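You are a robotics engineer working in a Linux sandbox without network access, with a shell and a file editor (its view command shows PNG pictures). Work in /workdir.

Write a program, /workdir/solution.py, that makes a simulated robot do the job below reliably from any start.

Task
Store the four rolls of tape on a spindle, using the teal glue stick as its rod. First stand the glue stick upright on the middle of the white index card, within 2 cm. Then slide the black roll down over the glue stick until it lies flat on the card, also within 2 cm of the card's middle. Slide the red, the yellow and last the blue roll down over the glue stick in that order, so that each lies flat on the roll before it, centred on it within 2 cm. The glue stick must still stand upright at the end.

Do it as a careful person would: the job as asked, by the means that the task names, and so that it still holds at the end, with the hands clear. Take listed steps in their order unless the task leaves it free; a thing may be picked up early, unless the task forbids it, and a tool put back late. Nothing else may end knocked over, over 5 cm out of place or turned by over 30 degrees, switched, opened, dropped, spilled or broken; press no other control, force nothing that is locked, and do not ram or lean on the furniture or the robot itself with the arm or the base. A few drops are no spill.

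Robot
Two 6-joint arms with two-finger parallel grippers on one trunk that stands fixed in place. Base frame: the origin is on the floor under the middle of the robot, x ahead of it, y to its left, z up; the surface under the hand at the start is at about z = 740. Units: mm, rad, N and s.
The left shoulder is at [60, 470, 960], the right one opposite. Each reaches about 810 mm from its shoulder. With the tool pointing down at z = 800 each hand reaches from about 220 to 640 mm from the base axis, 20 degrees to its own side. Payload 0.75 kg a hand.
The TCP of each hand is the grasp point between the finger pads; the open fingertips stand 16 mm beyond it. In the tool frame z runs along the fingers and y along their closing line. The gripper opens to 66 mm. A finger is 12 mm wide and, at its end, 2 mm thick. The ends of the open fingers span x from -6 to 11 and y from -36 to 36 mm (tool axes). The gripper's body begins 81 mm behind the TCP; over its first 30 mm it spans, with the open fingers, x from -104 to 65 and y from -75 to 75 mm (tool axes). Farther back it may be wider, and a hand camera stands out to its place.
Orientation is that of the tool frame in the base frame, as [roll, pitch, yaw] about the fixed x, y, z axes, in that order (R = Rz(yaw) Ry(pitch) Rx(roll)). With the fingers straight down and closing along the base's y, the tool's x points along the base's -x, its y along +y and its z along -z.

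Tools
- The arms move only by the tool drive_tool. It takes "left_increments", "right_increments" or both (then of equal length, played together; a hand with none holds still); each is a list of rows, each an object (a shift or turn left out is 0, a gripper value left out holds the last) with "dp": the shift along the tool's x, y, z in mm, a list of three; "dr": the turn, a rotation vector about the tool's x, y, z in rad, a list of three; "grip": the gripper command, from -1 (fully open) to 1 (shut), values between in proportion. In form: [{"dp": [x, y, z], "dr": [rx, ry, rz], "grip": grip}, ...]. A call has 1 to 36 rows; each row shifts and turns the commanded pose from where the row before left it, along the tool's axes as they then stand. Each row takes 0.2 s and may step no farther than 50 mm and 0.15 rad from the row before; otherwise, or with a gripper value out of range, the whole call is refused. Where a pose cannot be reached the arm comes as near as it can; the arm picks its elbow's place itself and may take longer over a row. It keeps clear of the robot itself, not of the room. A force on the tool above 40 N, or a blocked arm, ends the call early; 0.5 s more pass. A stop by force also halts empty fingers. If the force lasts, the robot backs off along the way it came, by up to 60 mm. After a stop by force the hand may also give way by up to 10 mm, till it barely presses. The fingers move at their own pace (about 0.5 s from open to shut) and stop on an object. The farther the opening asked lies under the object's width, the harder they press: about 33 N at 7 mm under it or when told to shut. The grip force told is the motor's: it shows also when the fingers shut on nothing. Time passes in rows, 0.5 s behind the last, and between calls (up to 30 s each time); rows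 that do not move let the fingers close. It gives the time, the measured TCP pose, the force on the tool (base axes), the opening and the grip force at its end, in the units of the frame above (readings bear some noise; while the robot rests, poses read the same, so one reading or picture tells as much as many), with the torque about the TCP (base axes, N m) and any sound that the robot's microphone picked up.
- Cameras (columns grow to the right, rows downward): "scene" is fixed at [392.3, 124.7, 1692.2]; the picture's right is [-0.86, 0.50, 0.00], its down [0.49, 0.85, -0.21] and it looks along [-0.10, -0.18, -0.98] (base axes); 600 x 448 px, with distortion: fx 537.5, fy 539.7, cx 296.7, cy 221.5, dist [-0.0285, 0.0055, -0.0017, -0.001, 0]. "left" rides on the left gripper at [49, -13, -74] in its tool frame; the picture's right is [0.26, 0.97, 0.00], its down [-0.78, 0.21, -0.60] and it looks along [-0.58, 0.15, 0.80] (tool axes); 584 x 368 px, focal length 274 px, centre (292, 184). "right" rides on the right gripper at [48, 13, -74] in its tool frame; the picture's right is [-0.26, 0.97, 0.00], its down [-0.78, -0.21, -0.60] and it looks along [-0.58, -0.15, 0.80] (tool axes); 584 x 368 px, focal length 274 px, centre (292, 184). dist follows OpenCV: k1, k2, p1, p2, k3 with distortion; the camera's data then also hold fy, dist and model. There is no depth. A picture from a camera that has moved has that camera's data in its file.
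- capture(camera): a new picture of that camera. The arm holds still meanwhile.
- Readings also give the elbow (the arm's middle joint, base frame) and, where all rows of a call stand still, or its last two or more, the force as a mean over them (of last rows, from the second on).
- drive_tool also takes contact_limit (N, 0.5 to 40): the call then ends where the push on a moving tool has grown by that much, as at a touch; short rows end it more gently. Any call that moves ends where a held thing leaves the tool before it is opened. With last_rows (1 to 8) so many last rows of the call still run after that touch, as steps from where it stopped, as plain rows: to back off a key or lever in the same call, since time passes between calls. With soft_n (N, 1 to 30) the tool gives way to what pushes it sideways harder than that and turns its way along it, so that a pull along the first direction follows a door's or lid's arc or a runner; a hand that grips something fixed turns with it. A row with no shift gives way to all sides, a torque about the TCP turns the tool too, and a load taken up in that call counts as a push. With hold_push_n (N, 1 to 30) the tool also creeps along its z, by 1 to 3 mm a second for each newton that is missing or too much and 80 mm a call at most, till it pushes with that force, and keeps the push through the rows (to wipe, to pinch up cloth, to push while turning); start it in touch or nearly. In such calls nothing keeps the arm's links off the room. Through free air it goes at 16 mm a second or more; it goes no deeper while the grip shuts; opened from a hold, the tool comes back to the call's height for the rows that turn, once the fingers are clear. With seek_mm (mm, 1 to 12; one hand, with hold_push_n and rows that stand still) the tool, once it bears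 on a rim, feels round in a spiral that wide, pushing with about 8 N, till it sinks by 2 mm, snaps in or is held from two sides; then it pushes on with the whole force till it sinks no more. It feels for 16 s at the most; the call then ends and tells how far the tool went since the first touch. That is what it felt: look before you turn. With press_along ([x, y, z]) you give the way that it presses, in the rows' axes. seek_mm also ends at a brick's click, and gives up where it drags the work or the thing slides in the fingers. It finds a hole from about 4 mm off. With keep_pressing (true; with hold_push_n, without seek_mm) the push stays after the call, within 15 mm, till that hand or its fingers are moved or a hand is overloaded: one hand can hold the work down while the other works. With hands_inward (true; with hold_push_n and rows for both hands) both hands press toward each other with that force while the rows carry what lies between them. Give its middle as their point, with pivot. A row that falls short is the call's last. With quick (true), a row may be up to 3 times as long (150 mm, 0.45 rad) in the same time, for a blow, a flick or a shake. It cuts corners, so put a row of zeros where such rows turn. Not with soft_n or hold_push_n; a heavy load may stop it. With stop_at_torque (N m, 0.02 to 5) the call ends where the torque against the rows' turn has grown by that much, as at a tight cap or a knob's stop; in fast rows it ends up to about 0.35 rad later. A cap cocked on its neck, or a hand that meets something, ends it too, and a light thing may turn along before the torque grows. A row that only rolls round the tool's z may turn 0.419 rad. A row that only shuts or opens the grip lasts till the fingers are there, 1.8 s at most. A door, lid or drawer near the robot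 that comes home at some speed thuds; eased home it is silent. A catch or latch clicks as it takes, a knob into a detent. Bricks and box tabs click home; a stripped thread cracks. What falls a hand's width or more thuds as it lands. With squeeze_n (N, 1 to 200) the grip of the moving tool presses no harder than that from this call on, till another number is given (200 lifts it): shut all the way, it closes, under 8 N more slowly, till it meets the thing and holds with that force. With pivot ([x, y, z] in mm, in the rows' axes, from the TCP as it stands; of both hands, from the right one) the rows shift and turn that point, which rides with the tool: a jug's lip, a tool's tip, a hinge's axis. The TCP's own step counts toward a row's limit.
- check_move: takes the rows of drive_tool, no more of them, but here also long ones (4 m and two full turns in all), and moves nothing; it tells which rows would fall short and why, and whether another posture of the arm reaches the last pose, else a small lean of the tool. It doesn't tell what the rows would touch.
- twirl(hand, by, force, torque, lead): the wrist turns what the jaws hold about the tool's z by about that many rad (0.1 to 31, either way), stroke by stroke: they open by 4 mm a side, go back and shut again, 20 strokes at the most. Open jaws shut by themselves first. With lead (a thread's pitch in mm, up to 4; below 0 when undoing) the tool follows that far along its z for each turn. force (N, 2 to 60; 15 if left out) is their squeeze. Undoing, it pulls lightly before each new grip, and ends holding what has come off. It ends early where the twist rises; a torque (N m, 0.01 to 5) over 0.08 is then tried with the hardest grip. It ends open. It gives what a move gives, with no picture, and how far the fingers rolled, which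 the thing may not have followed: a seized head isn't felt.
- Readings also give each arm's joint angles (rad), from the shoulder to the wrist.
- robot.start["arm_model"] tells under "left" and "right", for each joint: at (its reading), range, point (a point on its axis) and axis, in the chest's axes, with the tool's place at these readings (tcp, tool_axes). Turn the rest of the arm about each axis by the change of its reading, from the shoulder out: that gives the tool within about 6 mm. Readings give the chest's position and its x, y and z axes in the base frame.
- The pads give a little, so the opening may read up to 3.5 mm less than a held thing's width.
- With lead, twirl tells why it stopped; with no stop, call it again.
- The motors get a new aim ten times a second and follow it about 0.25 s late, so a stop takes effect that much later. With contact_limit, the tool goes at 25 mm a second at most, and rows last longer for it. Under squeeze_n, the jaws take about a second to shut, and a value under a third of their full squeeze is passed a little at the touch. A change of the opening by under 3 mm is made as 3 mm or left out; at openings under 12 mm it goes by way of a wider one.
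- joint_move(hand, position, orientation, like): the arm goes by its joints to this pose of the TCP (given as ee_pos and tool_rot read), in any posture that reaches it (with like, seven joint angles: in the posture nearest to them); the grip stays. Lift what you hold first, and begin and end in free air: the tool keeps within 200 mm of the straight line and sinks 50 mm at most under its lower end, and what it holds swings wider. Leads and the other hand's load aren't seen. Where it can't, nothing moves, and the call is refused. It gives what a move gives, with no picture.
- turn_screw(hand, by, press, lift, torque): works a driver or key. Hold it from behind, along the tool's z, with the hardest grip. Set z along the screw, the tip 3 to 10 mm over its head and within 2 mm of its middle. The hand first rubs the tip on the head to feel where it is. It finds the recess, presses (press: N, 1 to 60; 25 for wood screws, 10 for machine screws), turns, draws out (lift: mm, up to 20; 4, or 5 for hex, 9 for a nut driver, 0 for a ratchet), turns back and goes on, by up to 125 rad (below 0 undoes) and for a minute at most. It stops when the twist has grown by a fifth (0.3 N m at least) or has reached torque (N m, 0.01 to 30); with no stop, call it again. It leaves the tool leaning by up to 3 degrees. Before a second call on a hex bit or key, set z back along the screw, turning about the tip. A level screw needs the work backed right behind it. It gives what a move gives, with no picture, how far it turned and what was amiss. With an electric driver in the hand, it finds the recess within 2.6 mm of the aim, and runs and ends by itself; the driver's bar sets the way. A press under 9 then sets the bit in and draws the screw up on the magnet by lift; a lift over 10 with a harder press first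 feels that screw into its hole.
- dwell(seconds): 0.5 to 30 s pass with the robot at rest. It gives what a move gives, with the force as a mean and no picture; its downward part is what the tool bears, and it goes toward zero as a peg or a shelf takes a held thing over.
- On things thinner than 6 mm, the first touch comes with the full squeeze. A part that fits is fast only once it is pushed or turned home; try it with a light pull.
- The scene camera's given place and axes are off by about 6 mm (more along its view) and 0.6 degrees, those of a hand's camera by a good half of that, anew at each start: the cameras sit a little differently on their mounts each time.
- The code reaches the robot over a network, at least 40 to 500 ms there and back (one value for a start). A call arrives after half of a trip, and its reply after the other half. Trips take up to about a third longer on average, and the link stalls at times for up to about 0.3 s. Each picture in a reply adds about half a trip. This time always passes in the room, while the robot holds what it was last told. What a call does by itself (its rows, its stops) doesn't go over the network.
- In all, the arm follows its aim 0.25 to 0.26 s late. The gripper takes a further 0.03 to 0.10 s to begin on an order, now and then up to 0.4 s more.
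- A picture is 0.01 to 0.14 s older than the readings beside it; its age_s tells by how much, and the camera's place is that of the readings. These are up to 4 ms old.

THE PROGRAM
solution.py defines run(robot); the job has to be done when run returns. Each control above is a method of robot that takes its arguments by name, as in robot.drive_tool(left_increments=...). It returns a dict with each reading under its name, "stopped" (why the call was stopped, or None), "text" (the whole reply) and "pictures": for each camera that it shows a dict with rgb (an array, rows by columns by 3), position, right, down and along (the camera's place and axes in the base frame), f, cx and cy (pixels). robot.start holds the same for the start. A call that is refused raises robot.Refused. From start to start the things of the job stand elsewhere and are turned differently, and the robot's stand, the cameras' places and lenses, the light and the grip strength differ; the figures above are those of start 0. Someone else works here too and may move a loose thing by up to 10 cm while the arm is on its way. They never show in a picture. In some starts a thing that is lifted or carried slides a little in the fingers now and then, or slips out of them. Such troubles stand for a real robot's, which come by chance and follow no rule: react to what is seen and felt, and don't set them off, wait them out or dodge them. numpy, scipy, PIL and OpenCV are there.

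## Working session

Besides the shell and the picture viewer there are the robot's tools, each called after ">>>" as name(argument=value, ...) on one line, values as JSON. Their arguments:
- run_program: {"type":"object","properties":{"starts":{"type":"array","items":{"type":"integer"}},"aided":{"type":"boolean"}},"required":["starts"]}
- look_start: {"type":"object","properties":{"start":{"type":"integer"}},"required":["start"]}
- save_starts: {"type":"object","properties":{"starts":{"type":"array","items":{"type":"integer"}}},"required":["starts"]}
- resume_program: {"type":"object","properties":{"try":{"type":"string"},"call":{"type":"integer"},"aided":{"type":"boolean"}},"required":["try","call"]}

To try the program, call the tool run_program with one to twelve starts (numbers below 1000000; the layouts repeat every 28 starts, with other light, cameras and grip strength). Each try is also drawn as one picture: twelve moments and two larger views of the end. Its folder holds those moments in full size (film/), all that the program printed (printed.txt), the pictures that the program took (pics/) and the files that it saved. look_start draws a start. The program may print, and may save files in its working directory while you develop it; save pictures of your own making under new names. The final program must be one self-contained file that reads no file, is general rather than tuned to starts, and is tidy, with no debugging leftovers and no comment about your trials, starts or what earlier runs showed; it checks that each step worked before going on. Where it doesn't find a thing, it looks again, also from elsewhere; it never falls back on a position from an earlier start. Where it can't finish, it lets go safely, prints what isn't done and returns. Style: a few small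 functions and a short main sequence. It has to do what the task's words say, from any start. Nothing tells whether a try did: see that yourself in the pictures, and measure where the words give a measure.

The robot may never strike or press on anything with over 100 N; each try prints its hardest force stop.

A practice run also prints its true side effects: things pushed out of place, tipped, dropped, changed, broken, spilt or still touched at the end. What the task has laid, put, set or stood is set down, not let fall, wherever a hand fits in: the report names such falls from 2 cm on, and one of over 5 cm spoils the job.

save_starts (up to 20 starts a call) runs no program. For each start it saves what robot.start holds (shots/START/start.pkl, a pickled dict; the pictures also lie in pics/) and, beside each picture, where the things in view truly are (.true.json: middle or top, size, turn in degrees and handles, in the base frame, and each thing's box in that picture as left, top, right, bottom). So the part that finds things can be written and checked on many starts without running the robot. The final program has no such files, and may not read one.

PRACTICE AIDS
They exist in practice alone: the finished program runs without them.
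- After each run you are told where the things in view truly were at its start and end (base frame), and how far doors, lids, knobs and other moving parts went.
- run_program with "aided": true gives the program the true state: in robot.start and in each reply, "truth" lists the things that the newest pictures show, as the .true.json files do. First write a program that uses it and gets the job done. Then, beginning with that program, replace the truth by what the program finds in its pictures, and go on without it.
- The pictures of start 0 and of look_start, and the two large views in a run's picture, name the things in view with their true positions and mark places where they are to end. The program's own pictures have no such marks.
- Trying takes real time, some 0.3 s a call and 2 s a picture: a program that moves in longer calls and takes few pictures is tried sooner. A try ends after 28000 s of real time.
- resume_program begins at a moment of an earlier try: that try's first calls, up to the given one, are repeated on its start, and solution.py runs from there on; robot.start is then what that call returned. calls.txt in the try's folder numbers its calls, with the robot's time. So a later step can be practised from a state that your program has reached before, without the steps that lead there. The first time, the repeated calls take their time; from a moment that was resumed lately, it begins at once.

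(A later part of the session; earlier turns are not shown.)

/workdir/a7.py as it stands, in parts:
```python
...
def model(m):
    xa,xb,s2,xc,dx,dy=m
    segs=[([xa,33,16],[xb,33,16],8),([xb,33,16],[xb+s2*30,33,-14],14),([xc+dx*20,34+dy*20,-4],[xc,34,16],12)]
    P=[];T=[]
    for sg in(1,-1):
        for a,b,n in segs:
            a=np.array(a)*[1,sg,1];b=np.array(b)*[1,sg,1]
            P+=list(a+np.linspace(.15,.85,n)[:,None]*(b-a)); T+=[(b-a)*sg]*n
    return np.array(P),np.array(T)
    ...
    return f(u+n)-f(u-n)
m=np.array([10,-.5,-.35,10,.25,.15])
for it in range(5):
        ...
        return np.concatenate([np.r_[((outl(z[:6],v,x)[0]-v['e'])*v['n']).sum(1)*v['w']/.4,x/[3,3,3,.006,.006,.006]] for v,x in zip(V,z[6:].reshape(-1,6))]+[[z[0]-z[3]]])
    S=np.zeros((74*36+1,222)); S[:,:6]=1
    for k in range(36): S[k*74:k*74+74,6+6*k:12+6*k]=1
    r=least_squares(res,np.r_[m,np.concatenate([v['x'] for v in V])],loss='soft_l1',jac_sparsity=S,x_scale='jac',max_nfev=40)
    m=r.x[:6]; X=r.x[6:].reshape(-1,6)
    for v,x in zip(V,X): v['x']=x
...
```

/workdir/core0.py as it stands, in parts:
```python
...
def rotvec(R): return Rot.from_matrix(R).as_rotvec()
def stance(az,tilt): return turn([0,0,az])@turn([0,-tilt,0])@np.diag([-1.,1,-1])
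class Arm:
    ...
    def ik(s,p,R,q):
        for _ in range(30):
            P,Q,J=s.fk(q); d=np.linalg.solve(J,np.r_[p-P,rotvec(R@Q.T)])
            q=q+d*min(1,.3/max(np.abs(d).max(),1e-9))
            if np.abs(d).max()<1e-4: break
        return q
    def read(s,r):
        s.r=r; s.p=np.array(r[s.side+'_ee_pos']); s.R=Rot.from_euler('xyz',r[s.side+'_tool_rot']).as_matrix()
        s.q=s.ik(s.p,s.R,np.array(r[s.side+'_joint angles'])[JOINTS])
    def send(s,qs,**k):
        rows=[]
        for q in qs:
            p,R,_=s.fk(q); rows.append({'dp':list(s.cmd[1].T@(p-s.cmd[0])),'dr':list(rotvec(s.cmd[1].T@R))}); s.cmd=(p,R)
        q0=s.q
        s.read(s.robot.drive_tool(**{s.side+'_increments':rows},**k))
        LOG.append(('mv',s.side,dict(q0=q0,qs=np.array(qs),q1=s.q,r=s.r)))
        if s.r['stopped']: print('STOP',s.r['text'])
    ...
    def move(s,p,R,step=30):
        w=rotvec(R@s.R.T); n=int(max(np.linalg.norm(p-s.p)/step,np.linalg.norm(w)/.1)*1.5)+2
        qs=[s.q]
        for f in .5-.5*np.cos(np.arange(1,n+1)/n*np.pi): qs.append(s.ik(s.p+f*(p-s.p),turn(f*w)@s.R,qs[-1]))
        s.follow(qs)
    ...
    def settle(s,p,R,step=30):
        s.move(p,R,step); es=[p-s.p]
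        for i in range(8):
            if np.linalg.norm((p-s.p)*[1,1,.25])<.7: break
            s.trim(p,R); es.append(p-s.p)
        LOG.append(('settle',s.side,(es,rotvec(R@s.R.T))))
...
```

```bash
cd /workdir; python3 - <<'E'
s=open('a7.py').read()
s=s.replace("xa,xb,s2,xc,dx,dy=m","xa,xb,s2,xc,dx,dy,y2,zb,yc=m")
s=s.replace("segs=[([xa,33,16],[xb,33,16],8),([xb,33,16],[xb+s2*30,33,-14],14),([xc+dx*20,34+dy*20,-4],[xc,34,16],12)]","segs=[([xa,33,16-zb],[xb,33,16+zb],8),([xb,33,16+zb],[xb+s2*30,33+30*y2,-14],14),([xc+dx*20,yc+dy*20,-4],[xc,yc,16],12)]")
s=s.replace("m=np.array([10,-.5,-.35,10,.25,.15])","m=np.array([7.8,-2.4,-.16,7.7,.28,.19,0,0,34])").replace("z[:6]","z[:9]").replace("z[6:]","z[9:]").replace("222)); S[:,:6]","225)); S[:,:9]").replace("6+6*k:12+6*k","9+6*k:15+6*k").replace("m=r.x[:6]; X=r.x[6:]","m=r.x[:9]; X=r.x[9:]").replace("loss='soft_l1',","loss='huber',f_scale=2,")
open('a7.py','w').write(s)
E
python3 a7.py
```

```text
[ 48.62 -12.84 -73.25] [0.45 0.42 0.16] [0.05 0.06 0.05]
[ 48.42  12.77 -74.2 ] [0.87 0.54 0.31] [0.06 0.06 0.05]
[2684 -245  -21  770   27   22    3   -5 3411] 0.22783238172125353 [-0.16 -0.16 -0.68] [3.1  2.3  3.87] [0.25 0.14 0.31]
[ 801 -243  -23  770   26   25    4   20 3452] 0.20945527123209395 [-0.29  0.08  0.27] [3.14 2.46 3.87] [0.22 0.11 0.29]
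[1587 -239  -25  769   26   26    5   14 3452] 0.19769527005296156 [-0.28  0.09  0.1 ] [3.15 2.47 3.93] [0.29 0.11 0.35]
[ 792 -233  -27  769   26   27    5   18 3441] 0.1847095829241626 [-0.28  0.1   0.  ] [3.13 2.46 3.92] [0.3  0.11 0.36]
[ 801 -231  -27  768   26   27    6    0 3434] 0.18288747095223648 [-0.27  0.1  -0.1 ] [3.13 2.46 3.95] [0.31 0.11 0.36]
4 right [ 1.19 -0.84  1.88] [-0.5   0.01  0.59] 0.81 0.94
7 right [ 0.4  -0.36 -2.65] [-0.58  0.09  0.91] 0.84 0.91
12 left [-6.12  2.23  2.43] [ 0.06 -0.04  0.11] 1.0 1.0
12 right [ 2.54  2.83 -1.24] [-0.28 -0.19  0.28] 1.0 1.0
17 left [-1.37  0.97  4.09] [ 0.35 -0.2  -0.32] 1.0 1.0
17 right [-4.46 -1.69  8.22] [-0.25 -0.23  0.38] 1.0 1.0
[7.42 5.72 8.83]
```

```bash
cd /workdir; python3 - <<'E'
import cv2,numpy as np
def c(f,x,y,r=45):
    im=cv2.copyMakeBorder(cv2.imread(f),100,100,100,100,0); return cv2.resize(im[y+100-r:y+100+r,x+100-r:x+100+r],(360,360),interpolation=cv2.INTER_CUBIC)
a=[c('shots/2/pics/000_right.png',275,86),c('shots/1/pics/000_left.png',490,36),c('shots/7/pics/000_left.png',66,60),c('shots/17/pics/000_right.png',259,34)]
b=[c('shots/1/pics/000_left.png',291,78),c('runs/002_start0/pics/006_left.png',315,287,55),c('runs/003_start11/pics/011_left.png',530,170,90),c('shots/8/pics/000_scene.png',350,220,75)]
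cv2.imwrite('pics/h.png',np.vstack([np.hstack(a),np.hstack(b)]))
E
```

```text
(no output)
```

View /workdir/pics/h.png

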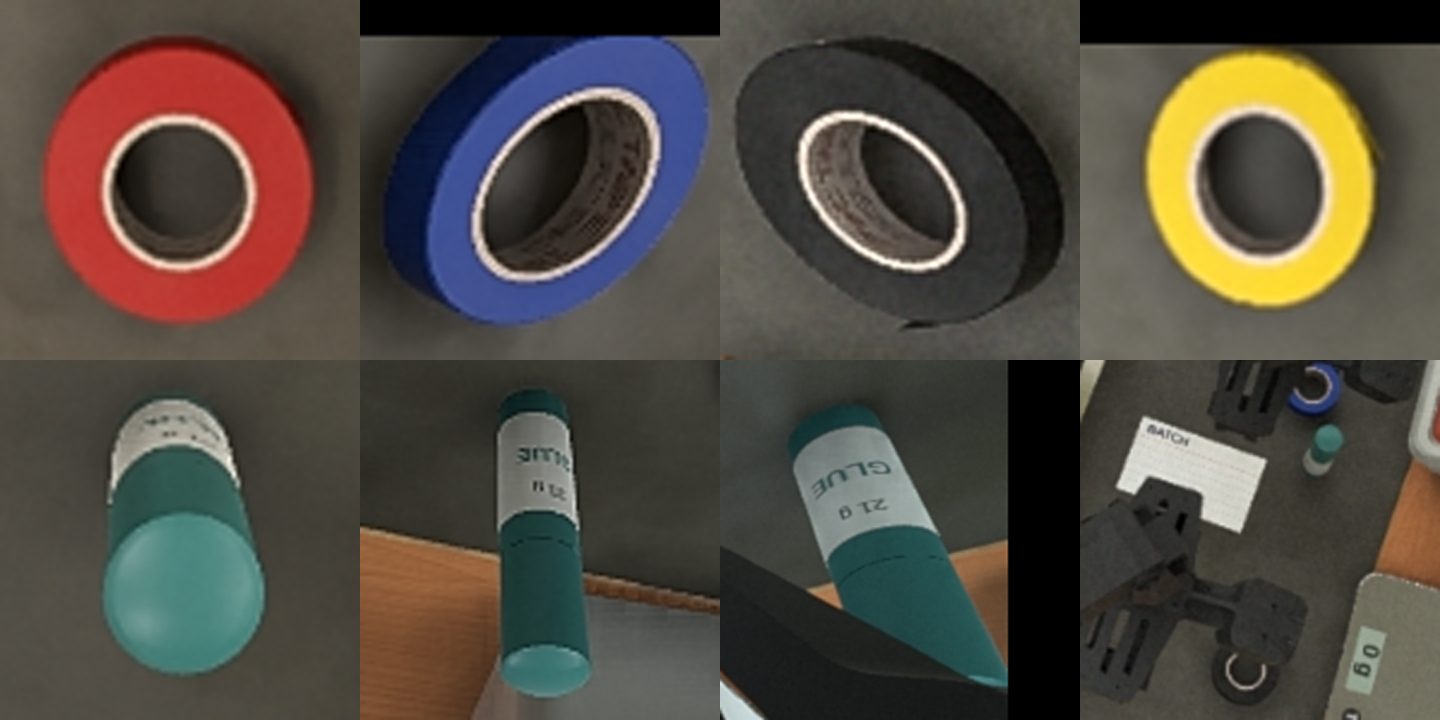

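```bash
cd /workdir; mkdir -p src; cat > src/a_head.py <<'E'
"""Stand the glue stick on the index card and slide four rolls of tape down over it.

The scene camera tells roughly where things are. Each arm is calibrated on the card, and its
own camera then guides every grasp and every fit. Poses are 4 x 4 matrices in mm; a thing's
pose has its origin in the middle of its underside and z along its own axis.
"""
from collections import namedtuple

import cv2
import numpy as np
from numpy.linalg import inv, norm
from scipy.ndimage import map_coordinates
from scipy.optimize import least_squares
from scipy.spatial.transform import Rotation

X, Y, Z = np.eye(3)
TABLE = 740.0
WORK_MIDDLE, WORK_SPAN = np.array([410.0, -40.0, TABLE]), (250, 480)
CARD_HALF = np.array([63.5, 38.1, 0.0])
STICK_RADIUS, STICK_HEIGHT, LABEL = 12.5, 97.0, (12.0, 55.0)
ROLL_HEIGHT, HOLE_RADIUS, CORE_RADIUS = 19.0, 16.0, 17.9
ROLL_RADIUS = {"black": 31.5, "red": 31.5, "yellow": 28.0, "blue": 27.0}


class Setback(Exception):
    """A step did not work out."""


# ---------------------------------------------------------------- geometry

def turn(vector):
    return Rotation.from_rotvec(vector).as_matrix()


def pose(place=(0, 0, 0), axes=np.eye(3)):
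    result = np.eye(4)
    result[:3, :3], result[:3, 3] = axes, place
    return result


def place(frame):
    return frame[:3, 3]


def apply(frame, points):
    return points @ frame[:3, :3].T + place(frame)


def moved(frame, shift, spin=(0, 0, 0)):
    """The frame shifted, and turned about its own origin, in base axes."""
    return pose(place(frame) + shift, turn(spin) @ frame[:3, :3])


def gap(start, goal):
    """The shift and the turn that take start to goal."""
    spin = Rotation.from_matrix(goal[:3, :3] @ start[:3, :3].T).as_rotvec()
    return place(goal) - place(start), spin


def at_height(point, height):
    return np.array([point[0], point[1], height])


def apart(a, b):
    """Level distance between two points."""
    return norm((a - b)[..., :2], axis=-1)


def lean(frame):
    """Angle between a thing's axis and the vertical."""
    return np.arccos(np.clip(frame[2, 2], -1, 1))


def circle(radius, height=0.0, count=60):
    angles = np.arange(count) * 2 * np.pi / count
    return np.c_[radius * np.cos(angles), radius * np.sin(angles), np.full(count, height)]


def cylinder(radius, low, high):
    return np.vstack([circle(radius, low), circle(radius, high)])


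E
cat > src/b_vision.py <<'E'
# ---------------------------------------------------------------- seeing

# A shape lists convex bodies, each with the least drop of its channel across its outline.
Shape = namedtuple("Shape", "channel bodies")
Marks = namedtuple("Marks", "points pixels normals sought")

FINGER = np.array([[7.8, 33, 16], [-2.3, 33, 16], [7.7, 34.3, 16],
                   [-10.4, 34.8, -14], [15.5, 42.4, -14]])
FINGERS = Shape("grey", [(FINGER, -3), (FINGER * [1, -1, 1], -3)])
CARD = Shape("white", [(CARD_HALF * [[1, 1, 0], [1, -1, 0], [-1, -1, 0], [-1, 1, 0]], 20)])
CORE = Shape("white", [(circle(HOLE_RADIUS, ROLL_HEIGHT), -10),
                       (circle(CORE_RADIUS, ROLL_HEIGHT), 10)])
CAP = Shape("teal", [(cylinder(STICK_RADIUS, LABEL[1], STICK_HEIGHT), 5)])
STICK = Shape("teal", CAP.bodies + [(cylinder(STICK_RADIUS - 0.5, 0, LABEL[0]), 5)])


class View:
    """A picture, its colour channels and the pose of the camera that took it."""

    def __init__(self, picture, camera=None):
        self.picture = picture
        self.camera = stated_camera(picture) if camera is None else camera
        rgb = cv2.GaussianBlur(picture["rgb"].astype(np.float32), (0, 0), 0.7)
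        red, green, blue = rgb.transpose(2, 0, 1)
        white, level = rgb.min(axis=2), rgb.max(axis=2) + 20
        teal = np.maximum(np.minimum(green, blue) - red - np.maximum(blue - green - 15, 0), 0)
        self.channels = {
            "grey": rgb.mean(axis=2), "white": white, "light": np.log(white + 20),
            "teal": teal, "tealness": teal / level,
            "black": 1 - (level - white) / 90,
            "red": (red - np.maximum(green, blue)) / level,
            "yellow": (np.minimum(red, green) - blue) / level,
            "blue": (blue - np.maximum(red, green)) / level}

    def project(self, points, camera=None):
        local = apply(inv(self.camera if camera is None else camera), points)
        flat = local[..., :2] / np.maximum(local[..., 2:], 1)
        lens, square = self.picture, (flat ** 2).sum(axis=-1, keepdims=True)
        k1, k2 = lens.get("dist", (0, 0))[:2]
        flat = flat * (1 + k1 * square + k2 * square ** 2)
        return flat * [lens["f"], lens.get("fy", lens["f"])] + [lens["cx"] - 0.5, lens["cy"] - 0.5]

    def ground(self, pixel, height):
        """Roughly where a pixel's ray meets a level plane."""
        lens, eye = self.picture, place(self.camera)
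        ray = self.camera[:3, :3] @ [pixel[0] - lens["cx"], pixel[1] - lens["cy"], lens["f"]]
        return eye + ray * (height - eye[2]) / min(ray[2], -1)

    def sample(self, channel, pixels):
        return map_coordinates(self.channels[channel], [pixels[..., 1], pixels[..., 0]],
                               order=1, cval=np.nan)


def stated_camera(picture):
    axes = np.column_stack([picture["right"], picture["down"], picture["along"]])
    return pose(picture["position"], Rotation.from_matrix(axes).as_matrix())


def outline(view, body, frame):
    """Points along a convex body's outline, with their pixels and outward normals."""
    corners = view.project(apply(frame, body))
    hull = cv2.convexHull(corners.astype(np.float32), returnPoints=False)[:, 0]
    hull = np.r_[hull, hull[0]]
    sides = np.diff(corners[hull], axis=0)
    run = np.r_[0, np.cumsum(norm(sides, axis=1))]
    stops = (np.arange(72) + 0.5) / 72 * run[-1]
    points = np.column_stack([np.interp(stops, run, column) for column in body[hull].T])
    normals = sides[np.searchsorted(run, stops) - 1, ::-1] * [1, -1]
    return points, view.project(apply(frame, points)), normals / norm(normals, axis=1)[:, None]


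def find_marks(view, shape, frame, reach, visible=None):
    """The edges in the picture within reach pixels of a shape's outline."""
    found, sought = [], 0
    steps = np.arange(-reach, reach + 0.01, 0.125)
    for body, least in shape.bodies:
        points, pixels, normals = outline(view, body, frame)
        across = normals[:, None]
        line = pixels[:, None] + steps[:, None] * across
        drop = sum(view.sample(shape.channel, line - wide * across)
                   - view.sample(shape.channel, line + wide * across) for wide in (0.6, 1.1))
        shown = np.isfinite(drop[:, len(steps) // 2])
        if visible:
            shown &= visible(apply(frame, points))
        drop = np.nan_to_num(drop / (2 * least))
        best = drop.argmax(axis=1)
        good = shown & (drop.max(axis=1) > 1) & (np.abs(steps[best]) < reach)
        found.append((points[good], line[np.arange(len(line)), best][good], normals[good]))
        sought += shown.sum()
    return Marks(*map(np.concatenate, zip(*found)), sought)


def misses(view, marks, frame, camera=None):
    """How many pixels each mark lies off the outline."""
    offsets = view.project(apply(frame, marks.points), camera) - marks.pixels
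    return (offsets * marks.normals).sum(axis=1)


def tempered(errors, scale):
    """Residuals in which outliers count for little."""
    return np.sign(errors) * np.sqrt(np.log1p((errors / scale) ** 2))


def fit(view, shape, guess, slack, reach=8, visible=None):
    """Lay a shape's outline on the picture's edges; slack says how far it may shift and turn.

    Returns the pose and the share of the outline that the picture confirms.
    """
    def varied(change):
        return moved(guess, *(change * slack).reshape(2, 3))

    change = np.zeros(6)
    for span in (reach, max(reach // 2, 3), 3, 2):
        marks = find_marks(view, shape, varied(change), span, visible)
        change = least_squares(
            lambda c: np.r_[tempered(misses(view, marks, varied(c)), span / 3), c], change).x
    hits = (np.abs(misses(view, marks, varied(change))) < 1.3).sum()
    return varied(change), hits / max(marks.sought, 12)


def level_grid(middle, span):
    """Points 1 mm apart in a level plane."""
    x, y = np.mgrid[-span[0]:span[0], -span[1]:span[1]]
    return middle + np.stack([x, y, 0 * x], axis=-1)


def shifted(plan, offset):
    return np.roll(plan, -np.round(offset[:2]).astype(int), (0, 1))


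def contrast(plan, highs, lows, full):
    """For each place in a plan view: how well it is higher at highs than at lows (0 to 1)."""
    return sum(np.fmin(np.fmax((shifted(plan, high) - shifted(plan, low)) / full, 0), 1)
               for high, low in zip(highs, lows)) / len(highs)


def peak(grid, score):
    score = cv2.GaussianBlur(score, (0, 0), 0.7)
    return score.max(), grid.reshape(-1, 3)[score.argmax()]


def find_card(view, middle=WORK_MIDDLE, span=WORK_SPAN):
    """The card's pose, or None."""
    grid = level_grid(middle, span)
    plan = view.sample("light", view.project(grid))
    rim = np.array([point for side in (-1, 1) for along in (-0.75, 0, 0.75)
                    for point in ([side, along, 0], [along, side, 0])])
    inside, outside = (rim * CARD_HALF + margin * np.trunc(rim) for margin in (-9, 9))
    options = []
    for angle in np.arange(0, np.pi, np.pi / 18):
        axes = turn(angle * Z)
        score = contrast(plan, inside @ axes.T, outside @ axes.T, 0.5)
        options.append((*peak(grid, cv2.blur(score, (15, 15))), axes))
    score, centre, axes = max(options, key=lambda option: option[0])
    far = norm(place(view.camera) - centre) > 600
    slack = [10, 10, 0, 0, 0, 0.1] if far else [10, 10, 15, 0.1, 0.1, 0.1]
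    card, share = fit(view, CARD, pose(centre, axes), slack, 6 if far else 16)
    return card if score > 0.6 and share > 0.6 else None


def find_roll(view, colour, middle=WORK_MIDDLE, span=WORK_SPAN):
    """The rough pose of a roll that lies about level at the height of middle, or None."""
    grid = level_grid(middle, span)
    pixels = view.project(grid + ROLL_HEIGHT * Z)
    plan, tinted = view.sample("light", pixels), view.sample(colour, pixels) > 0.3
    hole, core, tape = (circle(radius, count=20) for radius in (12, 17, 22))
    ring = np.minimum(contrast(plan, core, hole, 0.25), contrast(plan, core, tape, 0.25))
    score, centre = peak(grid, ring * np.mean([shifted(tinted, point) for point in tape], axis=0))
    return pose(centre) if score > 0.55 else None


def teal_patches(view):
    """The middle pixel and the area in pixels of each teal patch."""
    mask = (view.channels["tealness"] > 0.17).astype(np.uint8)
    _, _, stats, middles = cv2.connectedComponentsWithStats(mask)
    return [(middle, area) for middle, area in zip(middles[1:], stats[1:, 4]) if area > 12]


def find_standing_stick(view, middle=WORK_MIDDLE, span=WORK_SPAN):
    """The pose of the stick if it stands upright, else None."""
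    options = [(None, 0.6)]
    for pixel, area in teal_patches(view):
        spot = view.ground(pixel, TABLE + (LABEL[1] + STICK_HEIGHT) / 2)
        size = area * (apply(inv(view.camera), spot)[2] / view.picture["f"]) ** 2
        if 300 < size < 2500 and (np.abs(spot - middle)[:2] < span).all():
            options.append(fit(view, CAP, pose(at_height(spot, TABLE)), [8, 8, 1, 0, 0, 0]))
    return max(options, key=lambda option: option[1])[0]


E
cat > t1.py <<'E'
import pickle,json,time,sys
exec(open('src/a_head.py').read()+open('src/b_vision.py').read())
np.set_printoptions(precision=1,suppress=True,linewidth=200)
S=[]
_p=peak
def peak(g,s): r=_p(g,s); S.append(r[0]); return r
for i in range(18):
    s=pickle.load(open(f'shots/{i}/start.pkl','rb')); T=json.load(open(f'shots/{i}/pics/000_scene.true.json'))['things']
    v=View(s['pictures']['scene']); t=time.time(); o=''
    def e(f,n):
        sc=max(S) if S else 0; S.clear()
        return ' ---(%.2f)'%sc if f is None else ' %3d(%.2f)'%(min(apart(place(f),np.array(t['centre'])) for t in T if t['name']==n),sc)
    o+=e(find_card(v),'index card')+e(find_standing_stick(v),'glue stick')
    for c in ROLL_RADIUS: o+=e(find_roll(v,c),'insulating tape roll')
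    print('%2d'%i,o,round(time.time()-t,1))
E
python3 t1.py; python3 - <<'E'
import pickle
L=pickle.load(open('/workdir/runs/003_start11/log.pkl','rb'))
for k,h,r in L:
    if k=='mv':
        t=[l for l in r['r']['text'].split('\n') if not l.startswith(('left_','right_','time','chest')) and 'joints allow' not in l]
        if t: print(h,r['r'][h+'_ee_pos'],t,[k for k in r['r'] if not k.startswith(('left_','right_'))])
E
```

```text
 0    5(0.83)   4(0.00)   3(0.98)   4(0.99)   6(0.97) ---(0.35) 1.0
 1   14(1.00)  13(0.00)  14(0.99) ---(0.20)  14(0.96)  13(0.99) 0.9
 2    3(0.97) ---(0.00)   6(0.96)   7(0.61)   5(0.97)   3(0.99) 0.9
 3    6(0.98)   6(0.00)   6(1.00)   5(0.99)   5(0.89)   8(0.98) 0.9
 4    6(0.95)   6(0.00)   6(0.99)   7(0.99)   7(0.95)   6(0.99) 1.0
 5    8(0.95)   9(0.00)   7(0.99)   6(1.00)   8(0.94)  10(0.99) 0.9
 6  ---(0.63) ---(0.00)   8(0.99)  10(0.99)  11(0.98)   8(1.00) 1.0
 7    6(1.00)   5(0.00)   5(0.99)   6(0.89)   5(0.99)   6(0.99) 1.1
 8   12(0.94)  11(0.00)  13(0.74)  13(0.99)  15(0.90) ---(0.53) 1.2
 9  ---(0.61)   1(0.00)   2(0.99)   2(0.99)   2(0.95) ---(0.21) 1.0
10    3(0.99)   3(0.00)   2(0.99)   1(0.98)   1(0.99)   4(0.98) 0.9
11    8(0.96)   9(0.00)  10(0.98)  10(0.99)   9(0.97)   8(0.99) 1.1
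12    9(0.95)  12(0.00)  11(0.66)   9(0.99)   8(0.97)  12(0.99) 1.1
13   11(0.95)  11(0.00)  11(0.99)  12(0.99)  11(0.97)  11(1.00) 1.3
14   12(0.99)  11(0.00)  13(1.00)  14(0.99)  13(0.96)  11(0.98) 1.1
15    9(0.99)   8(0.00)  10(0.99)  10(1.00)   9(1.00)   7(1.00) 1.0
16    3(0.96)   2(0.00)   4(1.00)   6(0.99)   5(0.89) ---(0.51) 1.0
17   14(0.87)  13(0.00)  16(0.99)  17(0.97) ---(0.54)  13(1.00) 1.1
left [210.3, 48.0, 846.9] ["left hand out of reach, approached as far as the arm can: row 5 (row 5: the arm would meet the robot's body; short by 5.0 mm and 0.0 rad)"] ['stopped', 'text', 'time_s', 'left hand out of reach, approached as far as the arm can', "left joints allow a turn about the tool's z of", 'chest position', 'chest axes', 'truth', 'pictures']
right [213.5, 5.9, 848.1] ["right hand out of reach, approached as far as the arm can: row 3 (row 3: the arm would meet the robot's body; short by 6.0 mm and 0.0 rad)"] ['stopped', 'text', 'time_s', 'right hand out of reach, approached as far as the arm can', "right joints allow a turn about the tool's z of", 'chest position', 'chest axes', 'truth', 'pictures']
```

```bash
cd /workdir; cat core0.py - > solution.py <<'E'
def run(robot):
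    import re
    a=Arm(robot,'left'); b=Arm(robot,'right'); b.move(np.array([330,-490,1020.]),stance(0,0))
    def chk(p,R):
        r=robot.check_move(left_increments=[{'dp':list(a.cmd[1].T@(p-a.cmd[0])),'dr':list(rotvec(a.cmd[1].T@R))}]); return r
    f=open('o.txt','w')
    print(chk(np.array([200,160,760.]),stance(-1,0)),chk(np.array([300,160,760.]),stance(-1,0)),file=f)
    for y in(160,):
      for t in(-.2,0,.2):
        o=[]
        for az in(-1.57,-1.1,-.8,-.4,0,.4):
            lo,hi=170,330
            while hi-lo>5:
                x=(lo+hi)/2
                if 'short' in chk(np.array([x,y,755.]),stance(az,t))['text']: lo=x
                else: hi=x
            o.append(hi)
        print(y,t,o,file=f)
    R=stance(-.8,0)
    a.settle(np.array([330,230,800.]),R)
    for z in range(770,725,-4):
        a.send([a.ik(np.array([330,230,z]),R,a.q)+a.mid+a.half*[0,1,0,0,-1,0]]*2); print(z,a.p,a.r['left_ft_force'],a.r['left_mean force'] if 'left_mean force' in a.r else '',a.r['stopped'],file=f)
        if a.r['stopped'] or z<a.p[2]-14: break
    a.move(np.array([330,230,800.]),R); print(a.p,file=f)
    f.close()
E
```

```text
(no output)
```

>>> run_program(starts=[10], aided=true)

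```text
start 10: the program ran to its end; ended at 39 s after 106 calls; force stops 1, the hardest at 43 N; side effects: none; picture: runs/005_start10/film.png
truly, at the start (base frame, mm): glue stick middle [420.0, 50.0, 781.0], turned -90.0 degrees; index card middle [406.0, -42.0, 740.0], turned -180.0 degrees; insulating tape roll middle [434.0, -142.0, 749.0], turned 98.0 degrees; insulating tape roll middle [337.0, -381.0, 749.0], turned -135.0 degrees; insulating tape roll middle [256.0, -177.0, 749.0], turned -29.0 degrees; insulating tape roll middle [290.0, 49.0, 749.0], turned 85.0 degrees; glue stick cap middle [420.0, 50.0, 820.0], turned -90.0 degrees; dust cloth middle [543.0, -526.0, 741.0], its own corners [[447.0, -432.0, 741.0], [446.0, -619.0, 742.0], [632.0, -613.0, 744.0], [634.0, -426.0, 743.0]], 95% lying open; kitchen scale tare button middle [528.0, -171.0, 759.0], slid to -0.0 (shut 0.0, open 2.0); large gear wheel middle [573.0, 134.0, 825.0], turned -90.0 degrees; rubber stamp middle [740.0, -410.0, 779.0], turned -80.0 degrees; five-hole strut middle [546.0, 225.0, 826.0], turned 10.0 degrees; five-hole strut middle [545.0, 241.0, 826.0], turned 7.0 degrees; kitchen scale middle [610.0, -110.0, 749.0], turned -86.0 degrees; five-hole strut middle [544.0, 257.0, 826.0], turned 4.0 degrees; desktop computer middle [807.0, -550.0, 875.0], turned -90.0 degrees
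truly, at the end (base frame, mm): glue stick middle [420.0, 50.0, 781.0], turned -90.0 degrees; index card middle [406.0, -42.0, 740.0], turned -180.0 degrees; insulating tape roll middle [434.0, -142.0, 749.0], turned 98.0 degrees; insulating tape roll middle [337.0, -381.0, 749.0], turned -135.0 degrees; insulating tape roll middle [256.0, -177.0, 749.0], turned -29.0 degrees; insulating tape roll middle [290.0, 49.0, 749.0], turned 85.0 degrees; glue stick cap middle [420.0, 50.0, 820.0], turned -90.0 degrees; five-hole strut middle [545.0, 241.0, 826.0], turned 7.0 degrees; five-hole strut middle [544.0, 257.0, 826.0], turned 4.0 degrees; five-hole strut middle [546.0, 225.0, 826.0], turned 10.0 degrees; plastic bag middle [534.0, 376.0, 886.0]; large gear wheel middle [573.0, 134.0, 825.0], turned -90.0 degrees; sorting tray middle [627.0, 272.0, 840.0], turned -86.0 degrees; parts tub middle [627.0, 272.0, 805.0], turned -86.0 degrees; bent strut middle [642.0, 239.0, 836.0], turned 91.0 degrees; computer power button middle [649.0, -550.0, 970.0], slid to -0.0 (shut 0.0, open 2.0)
truly, parts that move: kitchen scale tare button slides from 0 (shut) to 2 (open) mm: -0 at the start, -0 to -0 on the way, -0 at the end; computer power button slides from 0 (shut) to 2 (open) mm: -0 at the start, -0 to -0 on the way, -0 at the end
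STOP time_s: 36.2
left_ee_pos: [332.1, 227.5, 756.9]
left_tool_rot: [-3.14, 0.014, 2.316]
left_ft_force: [-1.1, 0.2, 2.7]
left_moment: [-0.14, 0.06, -0.13]
left_grip_width: 65.8
left_grasp_force: 0.0
left_joint angles: [0.726, 0.466, 0.0, 2.058, 0.007, 0.604, -0.106]
left_elbow: [201.0, 345.1, 1201.0]
right_ee_pos: [327.8, -489.8, 1023.3]
right_tool_rot: [3.135, 0.019, 3.14]
right_ft_force: [1.6, 0.0, 2.4]
right_moment: [-0.02, 0.21, -0.01]
right_grip_width: 66.0
right_grasp_force: 0.1
right_joint angles: [-0.08, -0.302, 0.0, 2.009, 0.007, 1.415, -0.079]
right_elbow: [27.9, -466.7, 1264.0]
left joints allow a turn about the tool's z of: [2.967, -3.142]
chest position: [-0.2, -0.1, 960.1]
chest axes: [[1.0, 0.0, 0.0001], [0.0, 1.0, 0.0], [-0.0001, 0.0, 1.0]]
stops so far: 1, the hardest at 43 N
stopped in row 2 (left hand): the force on the tool passed its limit at 43 N (the readings are from after the stop); the commanded pose is now the measured one
```

```bash
cd /workdir; sed "s/'truth': \[.*\]}\]//" runs/005_start10/o.txt | cut -c1-900
```

```text
{'stopped': None, 'text': "left hand would fall short: row 1 (row 1: the arm would meet the robot's body; short by 67.0 mm and 0.209 rad; no clear posture reaches the last pose from here)", 'left hand would fall short': "row 1 (row 1: the arm would meet the robot's body; short by 67.0 mm and 0.209 rad; no clear posture reaches the last pose from here)", 'truth': [{'name': 'glue stick', 'centre': [420.0, 50.0, 781.0], 'size': [25.0, 24.0, 82.0], 'yaw': -90.0, 'tilt': 0, 'foot_top_z': [740.0, 822.0]}, {'name': 'index card', 'centre': [406.0, -42.0, 740.0], 'size': [127.0, 76.0, 0.0], 'yaw': -180.0, 'tilt': 0, 'foot_top_z': [740.0, 740.0]}, {'name': 'insulating tape roll', 'centre': [434.0, -142.0, 749.0], 'size': [63.0, 63.0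, 19.0], 'yaw': 98.0, 'tilt': 0, 'foot_top_z': [740.0, 759.0]}, {'name': 'insulating tape roll', 'centre': [337.0, -381.0, 749.0], 'size': [63.0, 63.0, 19.0], 'yaw': -1
160 -0.2 [255.0, 240.0, 230.0, 215.0, 195.0, 215.0]
160 0 [240.0, 245.0, 240.0, 235.0, 235.0, 225.0]
160 0.2 [255.0, 255.0, 250.0, 255.0, 260.0, 245.0]
770 [333.2 226.9 774.2] [3.3, -2.3, 5.4]  None
766 [332.7 227.1 769.6] [3.0, -2.7, 5.3]  None
762 [332.5 227.3 765.6] [3.0, -2.7, 5.7]  None
758 [332.1 227.3 762.1] [4.3, -3.1, 6.7]  None
754 [331.4 228.  756.9] [-0.9, 0.4, 8.7]  None
750 [331.6 227.8 756.8] [-1.8, 3.1, 18.5]  None
746 [332.  227.7 756.7] [-4.8, 5.1, 30.1]  None
742 [332.1 227.5 756.9] [-1.1, 0.2, 2.7]  stopped in row 2 (left hand): the force on the tool passed its limit at 43 N (the readings are from after the stop); the commanded pose is now the measured one
[332.7 228.2 820. ]
```

```bash
cd /workdir; cat > a8.py <<'E'
import pickle,glob,json
exec(open('src/a_head.py').read()+open('src/b_vision.py').read())
np.set_printoptions(precision=1,suppress=True,linewidth=200)
seen={}
for f in ['runs/003_start12/log.pkl','runs/004_start12/log.pkl']:
  L=pickle.load(open(f,'rb'))
  for k,h,r in L:
    if k=='cap':
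        for t in r['truth']: seen[t['name']]=t
for n,t in seen.items():
    if t.get('size') and max(t['size'])>90: print(n,t['centre'],t['size'],t['yaw'],t['foot_top_z'])
caps=[(i,r) for i,(k,h,r) in enumerate(L) if k=='cap'][-3:]
out=[]
for (i,r),ax in zip([caps[0],caps[2]],[1,0]):
    rr=L[i-1][2]['r']; T=pose(rr['left_ee_pos'],Rotation.from_euler('xyz',rr['left_tool_rot']).as_matrix())
    v=View(r['pictures']['right']); zz,xx=np.mgrid[-220:40:.5,-170:130:.5]
    P=np.zeros(zz.shape+(3,)); P[...,2]=zz; P[...,ax]=xx
    u=v.project(apply(T,P)).astype(np.float32); im=cv2.remap(v.picture['rgb'],u[...,0],u[...,1],cv2.INTER_CUBIC)
    im=(255*(im/255)**.6).astype(np.uint8)
    for z in range(-200,40,50): cv2.line(im,(0,(z+220)*2),(600,(z+220)*2),(0,255,0) if z else (255,0,0))
    for x in range(-150,130,50): cv2.line(im,((x+170)*2,0),((x+170)*2,600),(0,255,0) if x else (255,0,0))
    out.append(im)
v=View([r for k,h,r in L if k=='cap'][0]['pictures']['scene'])
u=v.project(level_grid(np.array([450,200,870]),(260,200))).astype(np.float32); im=cv2.remap(v.picture['rgb'],u[...,0],u[...,1],cv2.INTER_CUBIC)
for x in range(200,700,100): cv2.line(im,(0,x-190),(400,x-190),(0,255,0)); cv2.putText(im,str(x),(0,x-192),0,.4,(0,255,0))
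cv2.circle(im,(150,230),12,(255,0,255)); out.append(im)
cv2.imwrite('pics/h.png',np.hstack(out)[...,::-1])
E
python3 a8.py
```

```text
index card [296.0, 0.0, 740.0] [127.0, 76.0, 0.0] 84.0 [740.0, 740.0]
sorting tray [627.0, 372.0, 840.0] [390.0, 280.0, 43.0] -86.0 [819.0, 862.0]
kitchen scale [610.0, -10.0, 749.0] [170.0, 220.0, 18.0] -86.0 [740.0, 758.0]
```

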